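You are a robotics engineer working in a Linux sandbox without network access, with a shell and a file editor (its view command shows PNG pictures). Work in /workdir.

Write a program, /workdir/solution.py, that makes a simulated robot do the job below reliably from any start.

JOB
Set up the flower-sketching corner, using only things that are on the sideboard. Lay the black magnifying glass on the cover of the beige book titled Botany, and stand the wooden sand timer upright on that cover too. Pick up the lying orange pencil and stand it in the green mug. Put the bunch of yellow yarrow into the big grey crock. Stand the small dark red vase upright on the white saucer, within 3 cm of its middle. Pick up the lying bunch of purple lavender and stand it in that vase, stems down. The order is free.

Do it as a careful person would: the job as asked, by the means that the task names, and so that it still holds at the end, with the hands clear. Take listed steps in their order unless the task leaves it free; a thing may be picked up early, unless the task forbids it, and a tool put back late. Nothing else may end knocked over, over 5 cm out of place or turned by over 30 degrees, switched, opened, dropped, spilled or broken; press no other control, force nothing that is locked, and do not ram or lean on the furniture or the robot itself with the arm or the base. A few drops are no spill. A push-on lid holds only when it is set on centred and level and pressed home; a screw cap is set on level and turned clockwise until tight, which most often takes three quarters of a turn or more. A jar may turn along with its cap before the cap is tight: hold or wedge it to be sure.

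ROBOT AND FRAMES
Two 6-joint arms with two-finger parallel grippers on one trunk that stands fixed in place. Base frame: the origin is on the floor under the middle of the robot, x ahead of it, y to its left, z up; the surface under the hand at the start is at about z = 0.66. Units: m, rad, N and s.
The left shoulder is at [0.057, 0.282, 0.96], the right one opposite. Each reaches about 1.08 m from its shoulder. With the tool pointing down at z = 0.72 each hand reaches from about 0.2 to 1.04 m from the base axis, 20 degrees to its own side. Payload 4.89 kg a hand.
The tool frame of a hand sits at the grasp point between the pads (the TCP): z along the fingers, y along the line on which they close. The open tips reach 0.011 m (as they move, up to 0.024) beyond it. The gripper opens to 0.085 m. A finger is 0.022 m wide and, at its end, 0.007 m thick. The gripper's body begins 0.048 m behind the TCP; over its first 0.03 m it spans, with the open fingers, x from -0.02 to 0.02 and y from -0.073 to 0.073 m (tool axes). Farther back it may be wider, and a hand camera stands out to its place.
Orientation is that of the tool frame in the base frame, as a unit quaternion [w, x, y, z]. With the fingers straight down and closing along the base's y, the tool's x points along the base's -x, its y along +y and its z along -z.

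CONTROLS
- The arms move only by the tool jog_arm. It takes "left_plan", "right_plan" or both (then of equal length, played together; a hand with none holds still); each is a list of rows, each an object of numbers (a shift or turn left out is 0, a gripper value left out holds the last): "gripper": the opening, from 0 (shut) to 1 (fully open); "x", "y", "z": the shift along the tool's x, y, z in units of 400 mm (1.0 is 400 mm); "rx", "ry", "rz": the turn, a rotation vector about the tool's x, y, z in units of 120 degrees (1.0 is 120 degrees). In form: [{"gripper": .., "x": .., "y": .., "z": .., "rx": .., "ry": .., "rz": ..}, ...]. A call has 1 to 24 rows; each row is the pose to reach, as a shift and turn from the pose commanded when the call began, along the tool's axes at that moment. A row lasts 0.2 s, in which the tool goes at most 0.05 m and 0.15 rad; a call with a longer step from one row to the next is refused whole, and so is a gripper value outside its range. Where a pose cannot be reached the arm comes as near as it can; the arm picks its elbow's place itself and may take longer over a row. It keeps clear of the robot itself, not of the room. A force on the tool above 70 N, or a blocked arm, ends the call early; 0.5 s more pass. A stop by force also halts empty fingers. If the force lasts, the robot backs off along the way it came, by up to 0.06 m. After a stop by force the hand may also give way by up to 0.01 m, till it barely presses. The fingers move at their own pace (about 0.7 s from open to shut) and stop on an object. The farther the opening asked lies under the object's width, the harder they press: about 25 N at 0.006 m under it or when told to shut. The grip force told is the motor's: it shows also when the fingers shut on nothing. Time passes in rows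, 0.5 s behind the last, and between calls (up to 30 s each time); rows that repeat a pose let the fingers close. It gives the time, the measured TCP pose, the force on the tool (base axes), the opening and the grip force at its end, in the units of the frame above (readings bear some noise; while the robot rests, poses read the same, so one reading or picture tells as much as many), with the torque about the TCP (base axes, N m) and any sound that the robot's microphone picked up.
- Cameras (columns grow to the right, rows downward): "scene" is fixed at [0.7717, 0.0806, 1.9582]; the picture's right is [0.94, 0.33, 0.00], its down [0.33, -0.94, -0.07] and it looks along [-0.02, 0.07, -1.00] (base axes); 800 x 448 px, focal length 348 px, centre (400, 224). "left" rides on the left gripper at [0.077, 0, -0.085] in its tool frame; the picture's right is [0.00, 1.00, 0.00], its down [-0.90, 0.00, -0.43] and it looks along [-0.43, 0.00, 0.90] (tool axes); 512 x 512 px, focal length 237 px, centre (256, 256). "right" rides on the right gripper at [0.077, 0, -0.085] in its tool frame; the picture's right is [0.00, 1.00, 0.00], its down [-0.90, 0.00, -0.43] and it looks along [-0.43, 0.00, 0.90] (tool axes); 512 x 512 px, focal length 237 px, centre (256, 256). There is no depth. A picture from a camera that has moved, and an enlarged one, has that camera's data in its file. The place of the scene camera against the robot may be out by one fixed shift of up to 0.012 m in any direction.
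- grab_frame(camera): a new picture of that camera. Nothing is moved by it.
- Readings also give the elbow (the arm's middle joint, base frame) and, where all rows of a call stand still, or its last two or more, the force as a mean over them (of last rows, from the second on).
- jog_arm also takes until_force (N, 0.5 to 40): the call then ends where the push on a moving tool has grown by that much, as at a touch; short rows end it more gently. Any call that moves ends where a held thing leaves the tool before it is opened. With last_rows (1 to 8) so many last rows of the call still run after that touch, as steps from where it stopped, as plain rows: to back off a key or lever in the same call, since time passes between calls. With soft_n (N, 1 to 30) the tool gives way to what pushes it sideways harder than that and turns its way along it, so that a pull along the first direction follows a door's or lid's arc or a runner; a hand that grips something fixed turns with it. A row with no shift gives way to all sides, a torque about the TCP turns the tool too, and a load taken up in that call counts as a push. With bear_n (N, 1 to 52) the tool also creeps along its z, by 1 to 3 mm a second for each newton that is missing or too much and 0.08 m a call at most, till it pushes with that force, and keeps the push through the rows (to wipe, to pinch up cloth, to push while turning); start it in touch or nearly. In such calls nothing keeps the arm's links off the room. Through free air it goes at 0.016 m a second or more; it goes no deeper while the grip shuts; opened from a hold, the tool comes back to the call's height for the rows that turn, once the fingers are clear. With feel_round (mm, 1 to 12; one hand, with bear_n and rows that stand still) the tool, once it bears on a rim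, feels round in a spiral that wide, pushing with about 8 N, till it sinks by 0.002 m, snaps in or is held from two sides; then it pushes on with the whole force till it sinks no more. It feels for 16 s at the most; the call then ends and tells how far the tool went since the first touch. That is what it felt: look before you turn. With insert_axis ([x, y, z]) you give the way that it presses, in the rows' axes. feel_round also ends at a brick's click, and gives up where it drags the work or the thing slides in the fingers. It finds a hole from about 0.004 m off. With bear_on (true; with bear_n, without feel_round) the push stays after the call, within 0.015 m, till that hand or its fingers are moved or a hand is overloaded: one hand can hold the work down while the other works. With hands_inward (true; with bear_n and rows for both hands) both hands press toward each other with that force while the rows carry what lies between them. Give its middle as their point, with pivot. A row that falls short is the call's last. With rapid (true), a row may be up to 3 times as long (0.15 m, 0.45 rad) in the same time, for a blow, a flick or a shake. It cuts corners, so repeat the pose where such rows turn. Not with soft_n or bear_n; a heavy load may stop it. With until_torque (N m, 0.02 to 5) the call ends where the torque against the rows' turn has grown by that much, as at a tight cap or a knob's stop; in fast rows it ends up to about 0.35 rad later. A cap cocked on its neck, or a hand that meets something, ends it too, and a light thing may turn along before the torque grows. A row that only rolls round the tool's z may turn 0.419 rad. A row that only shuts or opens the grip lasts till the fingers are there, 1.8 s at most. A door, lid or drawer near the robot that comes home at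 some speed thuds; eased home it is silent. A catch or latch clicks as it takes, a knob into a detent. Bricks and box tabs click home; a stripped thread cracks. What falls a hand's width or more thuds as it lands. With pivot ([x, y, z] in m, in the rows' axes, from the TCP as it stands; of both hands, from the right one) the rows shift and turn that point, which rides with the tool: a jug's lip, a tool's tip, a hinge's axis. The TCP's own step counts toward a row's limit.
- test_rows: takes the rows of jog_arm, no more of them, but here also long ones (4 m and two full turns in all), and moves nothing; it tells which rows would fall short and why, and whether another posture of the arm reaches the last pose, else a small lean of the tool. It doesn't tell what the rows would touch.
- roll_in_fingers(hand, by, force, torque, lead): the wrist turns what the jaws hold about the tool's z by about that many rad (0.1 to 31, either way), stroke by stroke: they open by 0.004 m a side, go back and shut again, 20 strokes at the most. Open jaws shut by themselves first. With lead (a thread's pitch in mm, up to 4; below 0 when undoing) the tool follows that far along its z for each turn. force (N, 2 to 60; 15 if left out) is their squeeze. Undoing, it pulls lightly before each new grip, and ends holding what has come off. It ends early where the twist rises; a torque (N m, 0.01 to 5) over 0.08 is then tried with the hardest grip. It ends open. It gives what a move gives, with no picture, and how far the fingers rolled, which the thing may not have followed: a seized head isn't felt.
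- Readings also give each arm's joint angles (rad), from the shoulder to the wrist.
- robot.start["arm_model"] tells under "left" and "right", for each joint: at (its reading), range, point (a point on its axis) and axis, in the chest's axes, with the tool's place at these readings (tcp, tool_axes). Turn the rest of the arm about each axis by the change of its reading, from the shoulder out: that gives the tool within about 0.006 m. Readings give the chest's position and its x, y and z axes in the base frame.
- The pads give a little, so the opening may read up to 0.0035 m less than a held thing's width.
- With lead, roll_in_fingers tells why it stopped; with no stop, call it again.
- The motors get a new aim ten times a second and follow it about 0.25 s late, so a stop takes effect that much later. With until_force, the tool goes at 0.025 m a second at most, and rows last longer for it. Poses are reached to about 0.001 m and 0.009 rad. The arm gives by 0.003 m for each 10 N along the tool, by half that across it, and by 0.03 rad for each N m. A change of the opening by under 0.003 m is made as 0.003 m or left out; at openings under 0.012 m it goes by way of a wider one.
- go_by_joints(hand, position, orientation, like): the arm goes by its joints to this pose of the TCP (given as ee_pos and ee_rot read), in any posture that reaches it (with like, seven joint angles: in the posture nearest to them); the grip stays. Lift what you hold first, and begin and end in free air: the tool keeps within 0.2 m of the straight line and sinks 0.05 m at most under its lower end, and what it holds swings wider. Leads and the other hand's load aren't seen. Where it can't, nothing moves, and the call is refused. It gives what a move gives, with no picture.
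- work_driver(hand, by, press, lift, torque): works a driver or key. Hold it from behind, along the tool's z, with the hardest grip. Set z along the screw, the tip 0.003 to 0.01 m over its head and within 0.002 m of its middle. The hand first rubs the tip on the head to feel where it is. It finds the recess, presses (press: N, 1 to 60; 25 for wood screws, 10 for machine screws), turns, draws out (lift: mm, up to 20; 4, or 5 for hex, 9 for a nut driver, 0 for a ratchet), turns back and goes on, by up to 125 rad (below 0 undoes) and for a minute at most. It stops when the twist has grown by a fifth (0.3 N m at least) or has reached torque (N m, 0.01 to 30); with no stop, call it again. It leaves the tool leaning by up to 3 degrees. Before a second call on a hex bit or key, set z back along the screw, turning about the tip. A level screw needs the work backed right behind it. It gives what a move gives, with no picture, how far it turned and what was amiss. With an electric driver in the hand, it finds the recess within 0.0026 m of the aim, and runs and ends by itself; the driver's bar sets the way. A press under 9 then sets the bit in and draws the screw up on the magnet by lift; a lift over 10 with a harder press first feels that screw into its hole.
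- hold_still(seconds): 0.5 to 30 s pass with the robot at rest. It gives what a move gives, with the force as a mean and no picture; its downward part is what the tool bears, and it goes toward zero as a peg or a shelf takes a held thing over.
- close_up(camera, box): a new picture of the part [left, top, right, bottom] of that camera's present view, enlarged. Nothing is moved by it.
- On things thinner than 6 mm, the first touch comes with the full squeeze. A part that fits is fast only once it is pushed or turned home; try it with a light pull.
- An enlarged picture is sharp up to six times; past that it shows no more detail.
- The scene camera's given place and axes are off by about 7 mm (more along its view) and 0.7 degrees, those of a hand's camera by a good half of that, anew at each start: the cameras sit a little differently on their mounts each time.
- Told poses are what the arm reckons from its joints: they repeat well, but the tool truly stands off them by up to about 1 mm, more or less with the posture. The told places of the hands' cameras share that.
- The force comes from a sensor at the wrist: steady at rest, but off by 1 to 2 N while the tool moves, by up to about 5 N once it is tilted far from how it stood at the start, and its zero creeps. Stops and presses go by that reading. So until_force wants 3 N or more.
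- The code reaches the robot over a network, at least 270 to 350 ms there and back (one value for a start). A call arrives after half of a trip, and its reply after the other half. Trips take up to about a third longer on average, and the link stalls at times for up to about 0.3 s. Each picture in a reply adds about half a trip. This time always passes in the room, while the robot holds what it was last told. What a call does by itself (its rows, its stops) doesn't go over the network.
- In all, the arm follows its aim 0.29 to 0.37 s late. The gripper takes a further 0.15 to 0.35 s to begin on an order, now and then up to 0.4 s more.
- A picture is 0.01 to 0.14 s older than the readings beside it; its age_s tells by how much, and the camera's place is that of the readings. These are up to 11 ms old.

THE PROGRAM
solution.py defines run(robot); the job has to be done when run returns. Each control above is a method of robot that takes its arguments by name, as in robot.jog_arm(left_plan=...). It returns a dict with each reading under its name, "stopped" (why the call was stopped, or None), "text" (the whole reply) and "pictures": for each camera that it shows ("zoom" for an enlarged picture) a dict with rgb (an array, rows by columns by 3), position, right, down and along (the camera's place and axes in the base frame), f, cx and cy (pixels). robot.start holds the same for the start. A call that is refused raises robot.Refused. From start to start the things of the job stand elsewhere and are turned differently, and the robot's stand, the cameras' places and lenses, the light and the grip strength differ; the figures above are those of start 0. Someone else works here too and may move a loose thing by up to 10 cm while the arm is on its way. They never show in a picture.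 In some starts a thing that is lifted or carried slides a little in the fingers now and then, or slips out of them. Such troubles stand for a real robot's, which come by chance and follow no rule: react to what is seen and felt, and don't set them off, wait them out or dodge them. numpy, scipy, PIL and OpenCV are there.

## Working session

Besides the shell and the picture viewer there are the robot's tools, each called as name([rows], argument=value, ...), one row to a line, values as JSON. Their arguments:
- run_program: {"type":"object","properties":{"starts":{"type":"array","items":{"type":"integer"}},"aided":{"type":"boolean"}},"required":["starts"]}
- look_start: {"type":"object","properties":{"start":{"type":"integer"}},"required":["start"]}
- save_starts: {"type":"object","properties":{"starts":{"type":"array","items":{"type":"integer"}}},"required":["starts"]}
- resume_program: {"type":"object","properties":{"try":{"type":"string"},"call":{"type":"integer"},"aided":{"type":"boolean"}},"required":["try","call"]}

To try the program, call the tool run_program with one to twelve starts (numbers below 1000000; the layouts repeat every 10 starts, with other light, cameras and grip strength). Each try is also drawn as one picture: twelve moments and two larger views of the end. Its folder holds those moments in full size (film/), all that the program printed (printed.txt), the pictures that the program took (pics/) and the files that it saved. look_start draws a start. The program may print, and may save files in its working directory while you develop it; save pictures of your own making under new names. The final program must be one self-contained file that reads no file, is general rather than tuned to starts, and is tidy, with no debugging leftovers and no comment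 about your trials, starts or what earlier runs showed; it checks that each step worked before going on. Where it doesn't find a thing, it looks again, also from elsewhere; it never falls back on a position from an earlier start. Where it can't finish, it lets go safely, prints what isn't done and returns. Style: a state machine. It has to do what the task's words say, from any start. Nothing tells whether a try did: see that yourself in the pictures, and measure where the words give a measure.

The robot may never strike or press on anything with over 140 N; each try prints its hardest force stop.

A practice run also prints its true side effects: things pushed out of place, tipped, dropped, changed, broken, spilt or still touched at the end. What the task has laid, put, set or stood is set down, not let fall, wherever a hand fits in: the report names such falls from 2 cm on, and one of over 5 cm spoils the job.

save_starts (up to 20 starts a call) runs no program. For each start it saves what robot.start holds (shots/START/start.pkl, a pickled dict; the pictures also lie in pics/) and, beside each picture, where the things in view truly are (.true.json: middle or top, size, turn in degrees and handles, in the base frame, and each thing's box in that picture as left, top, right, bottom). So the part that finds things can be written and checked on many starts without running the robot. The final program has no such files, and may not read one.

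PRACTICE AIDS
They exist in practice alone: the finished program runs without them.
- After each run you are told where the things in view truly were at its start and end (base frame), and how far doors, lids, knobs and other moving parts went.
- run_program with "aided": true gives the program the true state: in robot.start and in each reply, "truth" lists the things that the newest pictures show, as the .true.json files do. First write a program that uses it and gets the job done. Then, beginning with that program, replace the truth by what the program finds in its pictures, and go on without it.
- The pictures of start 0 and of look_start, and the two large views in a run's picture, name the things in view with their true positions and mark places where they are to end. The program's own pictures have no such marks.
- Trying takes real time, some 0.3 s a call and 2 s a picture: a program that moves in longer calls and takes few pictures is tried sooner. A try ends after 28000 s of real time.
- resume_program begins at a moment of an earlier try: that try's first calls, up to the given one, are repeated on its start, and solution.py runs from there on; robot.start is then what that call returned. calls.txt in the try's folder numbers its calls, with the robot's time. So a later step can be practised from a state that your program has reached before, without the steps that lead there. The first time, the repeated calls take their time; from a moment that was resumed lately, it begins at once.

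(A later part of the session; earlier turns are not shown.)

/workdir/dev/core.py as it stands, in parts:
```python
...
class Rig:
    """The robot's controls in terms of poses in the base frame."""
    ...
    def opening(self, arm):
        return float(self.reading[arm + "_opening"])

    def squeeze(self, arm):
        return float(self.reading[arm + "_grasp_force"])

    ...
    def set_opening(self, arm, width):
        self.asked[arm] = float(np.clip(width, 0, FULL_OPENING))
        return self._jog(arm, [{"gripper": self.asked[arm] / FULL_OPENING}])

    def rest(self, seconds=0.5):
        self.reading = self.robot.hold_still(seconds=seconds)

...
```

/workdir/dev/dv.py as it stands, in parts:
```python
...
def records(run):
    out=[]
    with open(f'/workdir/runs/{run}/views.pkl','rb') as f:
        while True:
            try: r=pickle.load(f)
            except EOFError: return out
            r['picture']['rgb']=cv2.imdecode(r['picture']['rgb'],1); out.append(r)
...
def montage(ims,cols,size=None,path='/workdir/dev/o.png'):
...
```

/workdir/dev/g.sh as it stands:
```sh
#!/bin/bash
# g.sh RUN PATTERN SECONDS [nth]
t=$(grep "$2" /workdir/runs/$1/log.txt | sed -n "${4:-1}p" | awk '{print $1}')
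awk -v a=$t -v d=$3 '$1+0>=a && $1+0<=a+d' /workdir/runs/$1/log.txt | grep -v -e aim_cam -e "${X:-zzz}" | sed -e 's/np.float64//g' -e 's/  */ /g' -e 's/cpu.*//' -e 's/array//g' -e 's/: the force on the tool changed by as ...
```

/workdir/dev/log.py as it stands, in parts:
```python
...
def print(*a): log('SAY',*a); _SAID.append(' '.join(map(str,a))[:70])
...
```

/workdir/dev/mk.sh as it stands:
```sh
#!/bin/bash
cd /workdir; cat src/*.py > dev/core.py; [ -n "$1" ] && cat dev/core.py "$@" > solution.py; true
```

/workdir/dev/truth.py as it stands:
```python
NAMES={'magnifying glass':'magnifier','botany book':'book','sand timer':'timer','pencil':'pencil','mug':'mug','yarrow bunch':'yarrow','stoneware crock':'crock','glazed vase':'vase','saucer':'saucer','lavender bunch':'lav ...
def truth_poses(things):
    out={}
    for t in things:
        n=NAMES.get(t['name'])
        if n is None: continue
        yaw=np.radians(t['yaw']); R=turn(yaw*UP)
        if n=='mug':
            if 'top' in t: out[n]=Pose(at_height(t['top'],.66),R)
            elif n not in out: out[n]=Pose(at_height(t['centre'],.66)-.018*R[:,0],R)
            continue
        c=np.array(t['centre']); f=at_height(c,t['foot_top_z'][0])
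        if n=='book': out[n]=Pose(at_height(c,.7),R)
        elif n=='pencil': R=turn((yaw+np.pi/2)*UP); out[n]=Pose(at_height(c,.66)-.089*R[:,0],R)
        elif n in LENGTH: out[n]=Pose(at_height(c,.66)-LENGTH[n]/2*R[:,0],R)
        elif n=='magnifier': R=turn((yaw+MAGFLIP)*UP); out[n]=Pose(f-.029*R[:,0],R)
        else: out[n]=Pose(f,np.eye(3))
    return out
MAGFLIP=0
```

resume_program(try="056_start54", call=152)

```text
start 54: the program ran to its end; ended at 875 s after 327 calls; force stops 0; side effects: none; picture: runs/068_start54/film.png
truly, at the start (base frame, m): magnifying glass middle [0.525, -0.178, 0.664], turned 170.0 degrees; botany book middle [0.738, -0.272, 0.696], turned -36.0 degrees; sand timer middle [0.791, 0.07, 0.7], turned 2.0 degrees; pencil middle [0.241, 0.127, 0.664], turned 45.0 degrees; mug top [0.476, 0.414, 0.667], turned -138.0 degrees; yarrow bunch middle [0.4, 0.176, 0.678], turned -49.0 degrees; stoneware crock middle [0.867, -0.077, 0.779], turned -45.0 degrees; glazed vase middle [0.636, 0.108, 0.715], turned 106.0 degrees; saucer middle [0.541, 0.005, 0.669], turned -64.0 degrees; lavender bunch middle [0.518, 0.228, 0.671], turned -52.0 degrees
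truly, at the end (base frame, m): magnifying glass middle [0.718, -0.301, 0.704], turned 150.0 degrees; botany book middle [0.738, -0.272, 0.696], turned -36.0 degrees; sand timer middle [0.76, -0.244, 0.74], turned -13.0 degrees; pencil middle [0.241, 0.127, 0.664], turned 45.0 degrees; mug top [0.476, 0.414, 0.667], turned -138.0 degrees; yarrow bunch middle [0.867, -0.089, 0.754], turned 165.0 degrees; stoneware crock middle [0.867, -0.077, 0.779], turned -45.0 degrees; glazed vase middle [0.539, 0.005, 0.72], turned 106.0 degrees; saucer middle [0.541, 0.005, 0.669], turned -64.0 degrees; lavender bunch middle [0.52, 0.275, 0.671], turned -71.0 degrees; red vase top [0.539, 0.005, 0.67], turned 106.0 degrees; mug middle [0.463, 0.402, 0.707], turned -138.0 degrees; mint bunch middle [0.229, 0.376, 0.67], turned 127.0 degrees
truly, parts that move: right sideboard door turns from 0 (shut) to 100 (open) degrees: 0 at the start, 0 to 0 on the way, 0 at the end; middle sideboard door turns from 0 (shut) to 100 (open) degrees: 0 at the start, 0 to 0 on the way, 0 at the end
```

```bash
cd /workdir; cat runs/068_start54/o.txt
```

```text
up0 45.4 wait1: 7.6/5 7.6/5 7.6/4 7.3/6 7.6/5 7.6/5 7.3/6 7.6/6 8.1/5 
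up0 45.4 wait0: 7.6/7(2.3) 8.1/6 8.1/4(2.2) 7.6/6 8.1/6 8.1/7 7.6/7 8.1/6 8.1/7(2.4) 
up0 44.6 wait1: 7.6/10 7.6/9 8.1/9 7.6/11 8.1/9 8.1/8 7.6/10(2.3) 8.1/9 8.1/8 
up0 44.6 wait0: 7.6/10(2.4) 8.1/9(2.2) 8.1/8(2.4) 7.6/10(2.8) 8.1/9 8.1/8 7.6/11 8.1/9 8.1/8(2.5) 
up0 43.6 wait1: 7.6/11(2.5) 7.6/12 7.6/11(2.4) 7.6/12 7.6/12 7.6/10(2.6) 7.6/11 7.6/12 7.6/12(2.4) 
up0 43.6 wait0: 6.8/9(2.3) 6.3/8 5.2/4(2.4) 5.2/5(3.2) 5.5/4(2.3) 5.5/5 5.2/7 5.5/5 5.5/5(2.2) 
up0.002 45.4 wait1: 5.5/1 6.0/1 6.0/1 5.2/1 5.5/1 5.5/1 6.0/1 6.0/0 6.0/0 
up0.002 45.4 wait0: 5.2/1(2.4) 5.5/1(2.2) 5.5/1 6.0/0 6.0/1 6.0/0 5.2/0 5.5/0 5.5/0(2.4) 
up0.002 44.6 wait1: 4.7/1 5.2/1 5.2/1 4.5/1 4.7/1 4.7/1 5.2/1 5.2/0 5.5/0 
up0.002 44.6 wait0: 4.7/1 4.7/1(2.4) 4.7/0 5.2/1 5.2/0(2.2) 5.2/0(2.4) 4.7/1(2.2) 4.7/1(2.2) 5.2/1 
up0.002 43.6 wait1: 4.5/1 4.5/0 4.7/1 3.9/1 4.5/1 3.9/1(2.3) 3.9/1 3.9/2 4.5/1 
up0.002 43.6 wait0: 3.7/2(2.2) 3.7/0 3.9/0 3.9/1(2.4) 3.9/0(2.4) 4.5/1 3.7/0 3.2/0(2.2) 4.5/0(2.2) 
```

```bash
cd /workdir; cat > solution.py <<'EOF'
def run(robot):
    r=robot.start; print(r['left_opening'],r['left_grasp_force'],r['left_ft_force'],[(x['centre'],x['yaw'],x['tilt']) for x in r.get('truth',[]) if 'yarrow' in x['name']])
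EOF
W=140 dev/g.sh 056_start50 "GRASP yarrow" 18 3; python3 - <<'EOF'
exec(open('/workdir/dev/dv.py').read())
R=records('056_start50')
for i in (26,27,28,40,41,42): print(i,[R[i]['truth']['yarrow bunch'][k] for k in('centre','yaw','tilt')],R[i]['reading']['left_ee_pos'],R[i]['reading']['left_ft_force'])
montage([R[i]['picture']['rgb'][130:390,126:386] for i in (26,27,28,40,41,42)],3,(400,400))
EOF
```

```text
 292.2 end approach ([0.34, 0.205, 0.678], -52.0, 1) 
 292.2 GRASP yarrow call 113
 293.9 see yarrow #40x1 0.54/0.62 [0.276 0.287 0.66 ] -50 match_in_place
 297.8 ODD 117 ['stopped in row 6 (left hand)']
 301.1 feel_for_top 0.0014
 301.1 see yarrow #41x1 0.63/0.50 [0.275 0.288 0.66 ] -52 match_in_place
 303.8 grip l 9.4: 12.5/14.8
 305.1 squeeze_gently 9.4>12.2/8.0
 305.1 see yarrow #42x1 0.57/0.40 [0.275 0.288 0.66 ] -50 match_in_place
 305.1 gripped [ 0. -0.2 0. ] 0.1
 305.1 holds (True, 0.0122, 8.0)
 309.6 holds (True, 0.0122, 8.2)
 309.6 end grasp ([0.341, 0.206, 0.748], -52.0, 1) 
 309.6 CARRY yarrow call 124

26 [[0.435, 0.211, 0.678], -49.0, 1] [0.4203, 0.2295, 0.7337] [-1.2, 0.1, 0.4]
27 [[0.435, 0.211, 0.678], -49.0, 1] [0.4084, 0.2421, 0.6877] [-1.6, 0.0, -0.1]
28 [[0.435, 0.211, 0.678], -49.0, 1] [0.4085, 0.242, 0.6877] [-1.3, 0.0, -0.1]
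40 [[0.34, 0.205, 0.678], -52.0, 1] [0.321, 0.2336, 0.7354] [-0.9, 0.4, 0.4]
41 [[0.34, 0.205, 0.678], -52.0, 1] [0.3153, 0.2405, 0.6868] [-1.0, 0.0, 0.4]
42 [[0.341, 0.206, 0.678], -52.0, 1] [0.3153, 0.2405, 0.6869] [-0.9, -0.1, 0.4]
```

View /workdir/dev/o.png

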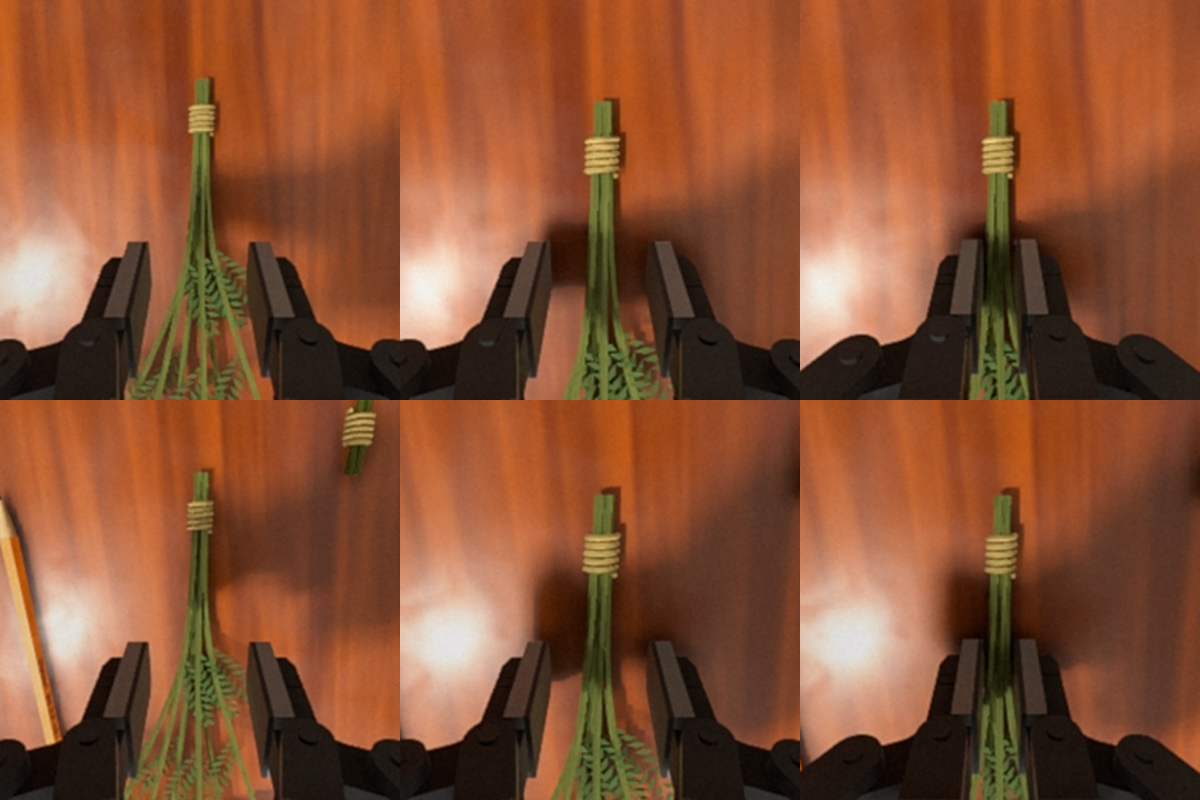

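resume_program(try="056_start50", call=121, aided=true)

```text
start 50: the program ran to its end; ended at 305 s after 0 calls; force stops 0; side effects: cut yarrow broken; cut yarrow is still touched; picture: runs/069_start50/film.png
truly, at the start (base frame, m): magnifying glass middle [0.772, 0.004, 0.664], turned 54.0 degrees; botany book middle [0.773, -0.237, 0.696], turned -36.0 degrees; sand timer middle [0.727, 0.198, 0.7], turned 89.0 degrees; pencil middle [0.276, 0.162, 0.664], turned 45.0 degrees; yarrow bunch middle [0.435, 0.211, 0.678], turned -49.0 degrees; stoneware crock middle [0.969, -0.066, 0.779], turned 126.0 degrees; glazed vase middle [0.616, 0.067, 0.715], turned 80.0 degrees; saucer middle [0.489, -0.094, 0.669], turned -133.0 degrees; lavender bunch middle [0.525, 0.402, 0.671], turned 161.0 degrees
truly, at the end (base frame, m): magnifying glass middle [0.792, -0.21, 0.704], turned -30.0 degrees; botany book middle [0.773, -0.237, 0.696], turned -36.0 degrees; sand timer middle [0.756, -0.267, 0.74], turned 59.0 degrees; pencil middle [0.276, 0.162, 0.664], turned 45.0 degrees; mug top [0.371, 0.572, 0.667], turned -111.0 degrees; yarrow bunch middle [0.341, 0.206, 0.678], turned -52.0 degrees; stoneware crock middle [0.969, -0.066, 0.779], turned 126.0 degrees; glazed vase middle [0.616, 0.067, 0.715], turned 80.0 degrees; saucer middle [0.489, -0.094, 0.669], turned -133.0 degrees; lavender bunch middle [0.525, 0.402, 0.671], turned 161.0 degrees; mint bunch middle [0.264, 0.411, 0.67], turned 127.0 degrees; middle sideboard door middle [0.232, 0.11, 0.399], turned to 0.0 degrees (shut 0.0, open 100.0); mug middle [0.365, 0.555, 0.707], turned -111.0 degrees; geranium bunch middle [-0.025, 0.556, 0.679], turned -45.0 degrees
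truly, parts that move: right sideboard door turns from 0 (shut) to 100 (open) degrees: 0 at the start, 0 to 0 on the way, 0 at the end; middle sideboard door turns from 0 (shut) to 100 (open) degrees: 0 at the start, 0 to 0 on the way, 0 at the end
0.0122 8.0 [-0.9, -0.1, 0.4] [([0.341, 0.206, 0.678], -52.0, 1)]
```

```bash
cd /workdir; cat > /tmp/x5.py <<'EOF'
def run(robot):
    rig=Rig(robot); a='left'
    for w in (10.5,):
        line=f'{w}: '
        for n in range(40):
            t=rig.reading['time_s']
            rig.set_opening(a,(w+0.15*(n%3-1))/1000); f=rig.squeeze(a); dt=rig.reading['time_s']-t; line+=f"{rig.opening(a)*1000:.1f}/{f:.0f}"+(f'({dt:.1f})' if dt>2.1 else '')
            rig.rest(); line+=(f">{rig.squeeze(a):.0f} " if abs(f-rig.squeeze(a))>1.5 else ' ')
            rig.set_opening(a,0.034)
        print(line)
EOF
bash dev/mk.sh /tmp/x5.py
```

```text
(no output)
```

resume_program(try="056_start50", call=119)

```text
start 50: the program ran to its end; ended at 489 s after 120 calls; force stops 0; side effects: cut yarrow broken; picture: runs/070_start50/film.png
truly, at the start (base frame, m): magnifying glass middle [0.772, 0.004, 0.664], turned 54.0 degrees; botany book middle [0.773, -0.237, 0.696], turned -36.0 degrees; sand timer middle [0.727, 0.198, 0.7], turned 89.0 degrees; pencil middle [0.276, 0.162, 0.664], turned 45.0 degrees; yarrow bunch middle [0.435, 0.211, 0.678], turned -49.0 degrees; stoneware crock middle [0.969, -0.066, 0.779], turned 126.0 degrees; glazed vase middle [0.616, 0.067, 0.715], turned 80.0 degrees; saucer middle [0.489, -0.094, 0.669], turned -133.0 degrees; lavender bunch middle [0.525, 0.402, 0.671], turned 161.0 degrees
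truly, at the end (base frame, m): magnifying glass middle [0.792, -0.21, 0.704], turned -30.0 degrees; botany book middle [0.773, -0.237, 0.696], turned -36.0 degrees; sand timer middle [0.756, -0.267, 0.74], turned 59.0 degrees; pencil middle [0.276, 0.162, 0.664], turned 45.0 degrees; mug top [0.371, 0.572, 0.667], turned -111.0 degrees; yarrow bunch middle [0.341, 0.206, 0.678], turned -52.0 degrees; stoneware crock middle [0.969, -0.066, 0.779], turned 126.0 degrees; glazed vase middle [0.616, 0.067, 0.715], turned 80.0 degrees; saucer middle [0.489, -0.094, 0.669], turned -133.0 degrees; lavender bunch middle [0.525, 0.402, 0.671], turned 161.0 degrees; mint bunch middle [0.264, 0.411, 0.67], turned 127.0 degrees; middle sideboard door middle [0.232, 0.11, 0.399], turned to 0.0 degrees (shut 0.0, open 100.0); mug middle [0.365, 0.555, 0.707], turned -111.0 degrees; geranium bunch middle [-0.025, 0.556, 0.679], turned -45.0 degrees
truly, parts that move: right sideboard door turns from 0 (shut) to 100 (open) degrees: 0 at the start, 0 to 0 on the way, 0 at the end; middle sideboard door turns from 0 (shut) to 100 (open) degrees: 0 at the start, 0 to 0 on the way, 0 at the end
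10.5: 12.8/6 12.8/6 11.2/2(2.9) 11.2/2 11.2/0 11.2/2 11.2/1 11.2/0 11.2/0 11.2/2 11.2/2 11.2/1 11.2/3 11.2/1 11.2/1 11.2/2 11.2/2 11.2/1 11.2/2 11.2/1 11.2/1 11.2/3 11.2/1 11.2/1 11.2/2 11.2/2 11.2/1 11.2/2 11.2/2 11.2/0 11.2/2 11.2/1 11.2/1 11.2/2 11.2/2 11.2/1 11.2/2 11.2/1 11.2/2 11.2/3
```

```bash
cd /workdir; ls; wc -l src/*.py; cat src/00_head.py src/10_kin.py
```

```text
dev
pics
runs
shots
solution.py
src
start0
   102 src/00_head.py
   132 src/10_kin.py
   195 src/20_plan.py
   226 src/30_view.py
    89 src/35_things.py
   384 src/40_find.py
   117 src/50_rig.py
   286 src/60_grasp.py
   226 src/65_crew.py
   361 src/70_job.py
  2118 total
"""Sets up the flower-sketching corner on the sideboard."""
from dataclasses import dataclass, field, replace
from enum import Enum
from itertools import combinations, islice, product

import cv2
import numpy as np
from scipy import ndimage
from scipy.optimize import least_squares
from scipy.spatial.transform import Rotation

UP = np.array([0.0, 0.0, 1.0])
ARMS = ("left", "right")


class Setback(Exception):
    """A step did not work as planned; the state machine decides what follows."""


class Missing(Setback):
    """A thing is not where it should be."""

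    def __init__(self, name):
        super().__init__(f"the {name} is not where it should be")
        self.name = name


def other(arm):
    return ARMS[1 - ARMS.index(arm)]


# ---------------------------------------------------------------- geometry

def unit(v):
    v = np.asarray(v, float)
    return v / np.linalg.norm(v, axis=-1, keepdims=True)


def heading(angle):
    return np.array([np.cos(angle), np.sin(angle), 0.0])


def azimuth(v):
    return float(np.arctan2(v[1], v[0]))


def at_height(point, z):
    return np.array([point[0], point[1], z])


def gap(a, b):
    """Horizontal distance of two points."""
    return float(np.hypot(a[0] - b[0], a[1] - b[1]))


def turn(rotvec):
    return Rotation.from_rotvec(rotvec).as_matrix()


def turn_between(a, b):
    """The shortest rotation that takes direction a to direction b."""
    axis = np.cross(a, b)
    sine = np.linalg.norm(axis)
    return np.eye(3) if sine < 1e-9 else turn(axis / sine * np.arctan2(sine, np.dot(a, b)))


def axes(z, x_hint):
    """A rotation with this z axis whose x axis is as near to the hint as can be."""
    z = unit(z)
    x = unit(x_hint - z * np.dot(x_hint, z))
    return np.column_stack([x, np.cross(z, x), z])


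@dataclass(frozen=True)
class Pose:
    p: np.ndarray
    R: np.ndarray

    def __matmul__(self, other):
        return Pose(self.p + self.R @ other.p, self.R @ other.R)

    def inverse(self):
        return Pose(-self.R.T @ self.p, self.R.T)

    def apply(self, points):
        return np.asarray(points) @ self.R.T + self.p

    def shifted(self, by):
        return Pose(self.p + by, self.R)

    def backed(self, by):
        return self.shifted(-by * self.R[:, 2])

    def line_to(self, other, step=0.01, angle=0.05):
        """Evenly spaced poses on the straight way to the other pose, without this one."""
        spin = Rotation.from_matrix(self.R.T @ other.R).as_rotvec()
        count = int(max(np.linalg.norm(other.p - self.p) / step, np.linalg.norm(spin) / angle)) + 1
        parts = np.arange(1, count + 1) / count
        turns = turn(parts[:, None] * spin)
        return [Pose(self.p + k * (other.p - self.p), self.R @ r) for k, r in zip(parts, turns)]


# ---------------------------------------------------------------- the arms

SIDE = {"left": 1.0, "right": -1.0}
UPPER_ARM, FOREARM, WRIST_OFFSET, WRIST_LINK, TOOL_LENGTH = 0.425, 0.392, 0.134, 0.1, 0.242
JOINT_LOW = np.array([-2.92, -1.60, 0.25, -1.11, -2.92, -3.02])
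JOINT_HIGH = np.array([2.92, 1.90, 2.80, 4.72, 2.92, 3.02])
WRIST_BEND = 0.22           # the least distance of the fifth joint from its singular angles
FULL_OPENING = 0.085


def shoulder(arm):
    return np.array([0.06, 0.42 * SIDE[arm], 0.96])


def arm_chain(arm, q):
    """Joint places and tool poses for rows of six joint angles."""
    q, side = np.atleast_2d(q), SIDE[arm]
    swing = -side * q[:, 0]
    ahead = np.column_stack([np.cos(swing), np.sin(swing), np.zeros(len(q))])
    inward = -side * np.cross(UP, ahead)
    cos, sin = (lambda a: np.cos(a)[:, None]), (lambda a: np.sin(a)[:, None])
    elbow = shoulder(arm) + UPPER_ARM * (ahead * sin(q[:, 1]) + UP * cos(q[:, 1]))
    bend = q[:, 1] + q[:, 2]
    forearm_end = elbow + FOREARM * (ahead * sin(bend) + UP * cos(bend))
    link = ahead * cos(bend - q[:, 3]) - UP * sin(bend - q[:, 3])
    wrist = forearm_end + WRIST_OFFSET * inward + WRIST_LINK * link
    z = inward * cos(q[:, 4]) + side * np.cross(link, inward) * sin(q[:, 4])
    x = -link * cos(q[:, 5]) + side * np.cross(z, link) * sin(q[:, 5])
    return dict(inward=inward, elbow=elbow, forearm_end=forearm_end, link=link, wrist=wrist,
                p=wrist + TOOL_LENGTH * z, R=np.stack([x, np.cross(z, x), z], axis=2))


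def tool_poses(arm, q):
    chain = arm_chain(arm, q)
    return [Pose(p, R) for p, R in zip(chain["p"], chain["R"])]


def joints_for(arm, poses, flip):
    """Joint angles for the poses in one of the two wrist postures; NaN rows are out of reach."""
    side = SIDE[arm]
    R = np.array([pose.R for pose in poses])
    x, z = R[:, :, 0], R[:, :, 2]
    reach = np.array([pose.p for pose in poses]) - TOOL_LENGTH * z - shoulder(arm)
    dot = lambda a, b: np.sum(a * b, axis=1)
    with np.errstate(invalid="ignore", divide="ignore"):
        out = np.sqrt(reach[:, 0] ** 2 + reach[:, 1] ** 2 - WRIST_OFFSET ** 2)
        swing = np.arctan2(reach[:, 1], reach[:, 0]) + np.arctan2(side * WRIST_OFFSET, out)
        ahead = np.column_stack([np.cos(swing), np.sin(swing), np.zeros(len(R))])
        inward = -side * np.cross(UP, ahead)
        q4 = flip * np.arccos(np.clip(dot(z, inward), -1, 1))
        link = side * np.cross(inward, z) / np.sin(q4)[:, None]
        far, high = out - WRIST_LINK * dot(link, ahead), reach[:, 2] - WRIST_LINK * link[:, 2]
        q2 = np.arccos((far ** 2 + high ** 2 - UPPER_ARM ** 2 - FOREARM ** 2) / (2 * UPPER_ARM * FOREARM))
        q1 = np.arctan2(far, high) - np.arctan2(FOREARM * np.sin(q2), UPPER_ARM + FOREARM * np.cos(q2))
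        q3 = (q1 + q2 + np.arctan2(link[:, 2], dot(link, ahead)) + 1.3) % (2 * np.pi) - 1.3
        q5 = np.arctan2(side * dot(x, np.cross(z, link)), -dot(x, link))
        q = np.column_stack([(-side * swing + np.pi) % (2 * np.pi) - np.pi, q1, q2, q3, q4, q5])
        good = np.all((q >= JOINT_LOW) & (q <= JOINT_HIGH), axis=1) & (np.abs(q4) > WRIST_BEND)
    q[~good] = np.nan
    return q


def joint_line(a, b, step=0.04):
    """Joint angles on the straight way from a to b, with both ends."""
    span = np.abs(b - a) @ np.array([1.0, 1.0, 0.8, 0.45, 0.4, 0.25])
    return np.linspace(a, b, int(max(span / step, np.abs(b - a).max() / 0.1)) + 2)


def finger_reach(opening):
    """How far the finger tips reach beyond the TCP."""
    return 0.024 - 0.013 * (opening / FULL_OPENING) ** 2


def finger_balls(opening):
    """Balls (x, y, z, radius) in the tool frame that cover the two pads."""
    tip, y = finger_reach(opening), opening / 2 + 0.004
    return np.array([(x, s * y, tip - back, 0.005) for s in (-1, 1) for x in (-0.0065, 0.0065)
                     for back in (0.005, 0.014, 0.024)])


def hand_balls(opening):
    """Balls in the tool frame that cover the gripper behind its pads, and the camera."""
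    tip, y, part = finger_reach(opening), opening / 2, opening / FULL_OPENING
    balls = [(0, 0, z, 0.041) for z in (-0.105, -0.125, -0.15)]
    balls += [(0, -0.018, -0.078, 0.031), (0, 0.018, -0.078, 0.031)]
    balls += [(0.05, 0, -0.105, 0.018), (0.085, 0, -0.1, 0.031)]
    for s in (-1, 1):
        balls += [(0, s * (y + 0.008), tip - 0.033, 0.014), (0, s * (y + 0.012), tip - 0.046, 0.018),
                  (0, s * (0.034 + 0.022 * part), -0.043 - 0.008 * part, 0.019),
                  (0, s * (0.046 + 0.009 * part), -0.066 - 0.006 * part, 0.02), (0, s * 0.04, -0.085, 0.02)]
    return np.array(balls)


def link_balls(arm, chain):
    """Centres and radii of balls that cover the links: first the upper arm and forearm, then the wrist."""
    inward, elbow, end, wrist = chain["inward"], chain["elbow"], chain["forearm_end"], chain["wrist"]
    base, link, z = shoulder(arm) + 0 * elbow, chain["link"], chain["R"][:, :, 2]
    rods = [(base - 0.1 * UP, base + 0.02 * UP, 0.068, 3), (base + 0.06 * inward, base + 0.15 * inward, 0.066, 2),
            (base + 0.138 * inward, elbow + 0.138 * inward, 0.055, 8), (elbow, elbow + 0.15 * inward, 0.066, 4),
            (elbow, end, 0.046, 9), (end - 0.025 * inward, end + 0.13 * inward, 0.047, 4),
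            (wrist - 0.125 * link, wrist, 0.047, 4), (wrist - 0.025 * z, wrist + 0.06 * z, 0.047, 3)]
    centres = [a + k * (b - a) for a, b, _, n in rods for k in np.linspace(0, 1, n)]
    return np.stack(centres, axis=1), np.concatenate([[r] * n for _, _, r, n in rods])


def arm_balls(arm, q, opening=FULL_OPENING):
    """Centres and radii of balls that cover a whole arm in one posture."""
    chain = arm_chain(arm, q)
    centres, radii = link_balls(arm, chain)
    hand = np.vstack([finger_balls(opening) + [0, 0, 0, 0.004], hand_balls(opening)])
    return np.vstack([centres[0], hand[:, :3] @ chain["R"][0].T + chain["p"][0]]), np.concatenate([radii, hand[:, 3]])


def blocked(eyes, targets, centres, radii):
    """For each line of sight, whether one of the balls lies on it."""
    eyes, targets = np.broadcast_arrays(np.atleast_2d(eyes), np.atleast_2d(targets))
    line, offset = (targets - eyes)[:, None], centres - eyes[:, None]
    part = np.clip((offset * line).sum(axis=2) / (line ** 2).sum(axis=2), 0, 1)
    return (np.linalg.norm(offset - part[..., None] * line, axis=2) < radii).any(axis=1)


BASE_BALLS, INNER_BALLS, MID_BALLS, LINK_BALLS = 5, 17, 26, 37      # where base, upper arm, forearm and wrist end


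def beam_distance(points):
    """Distance from the robot's cross beam, its column and its mast."""
    out = np.abs(points - [0.005, 0.0, 0.765]) - [0.148, 0.558, 0.035]
    beam = np.linalg.norm(np.maximum(out, 0), axis=-1) + np.minimum(out.max(axis=-1), 0)
    column = np.maximum(np.hypot(points[..., 0], points[..., 1]) - 0.12, points[..., 2] - 0.76)
    return np.minimum(np.minimum(beam, column), np.hypot(points[..., 0] + 0.1, points[..., 1]) - 0.035)
```

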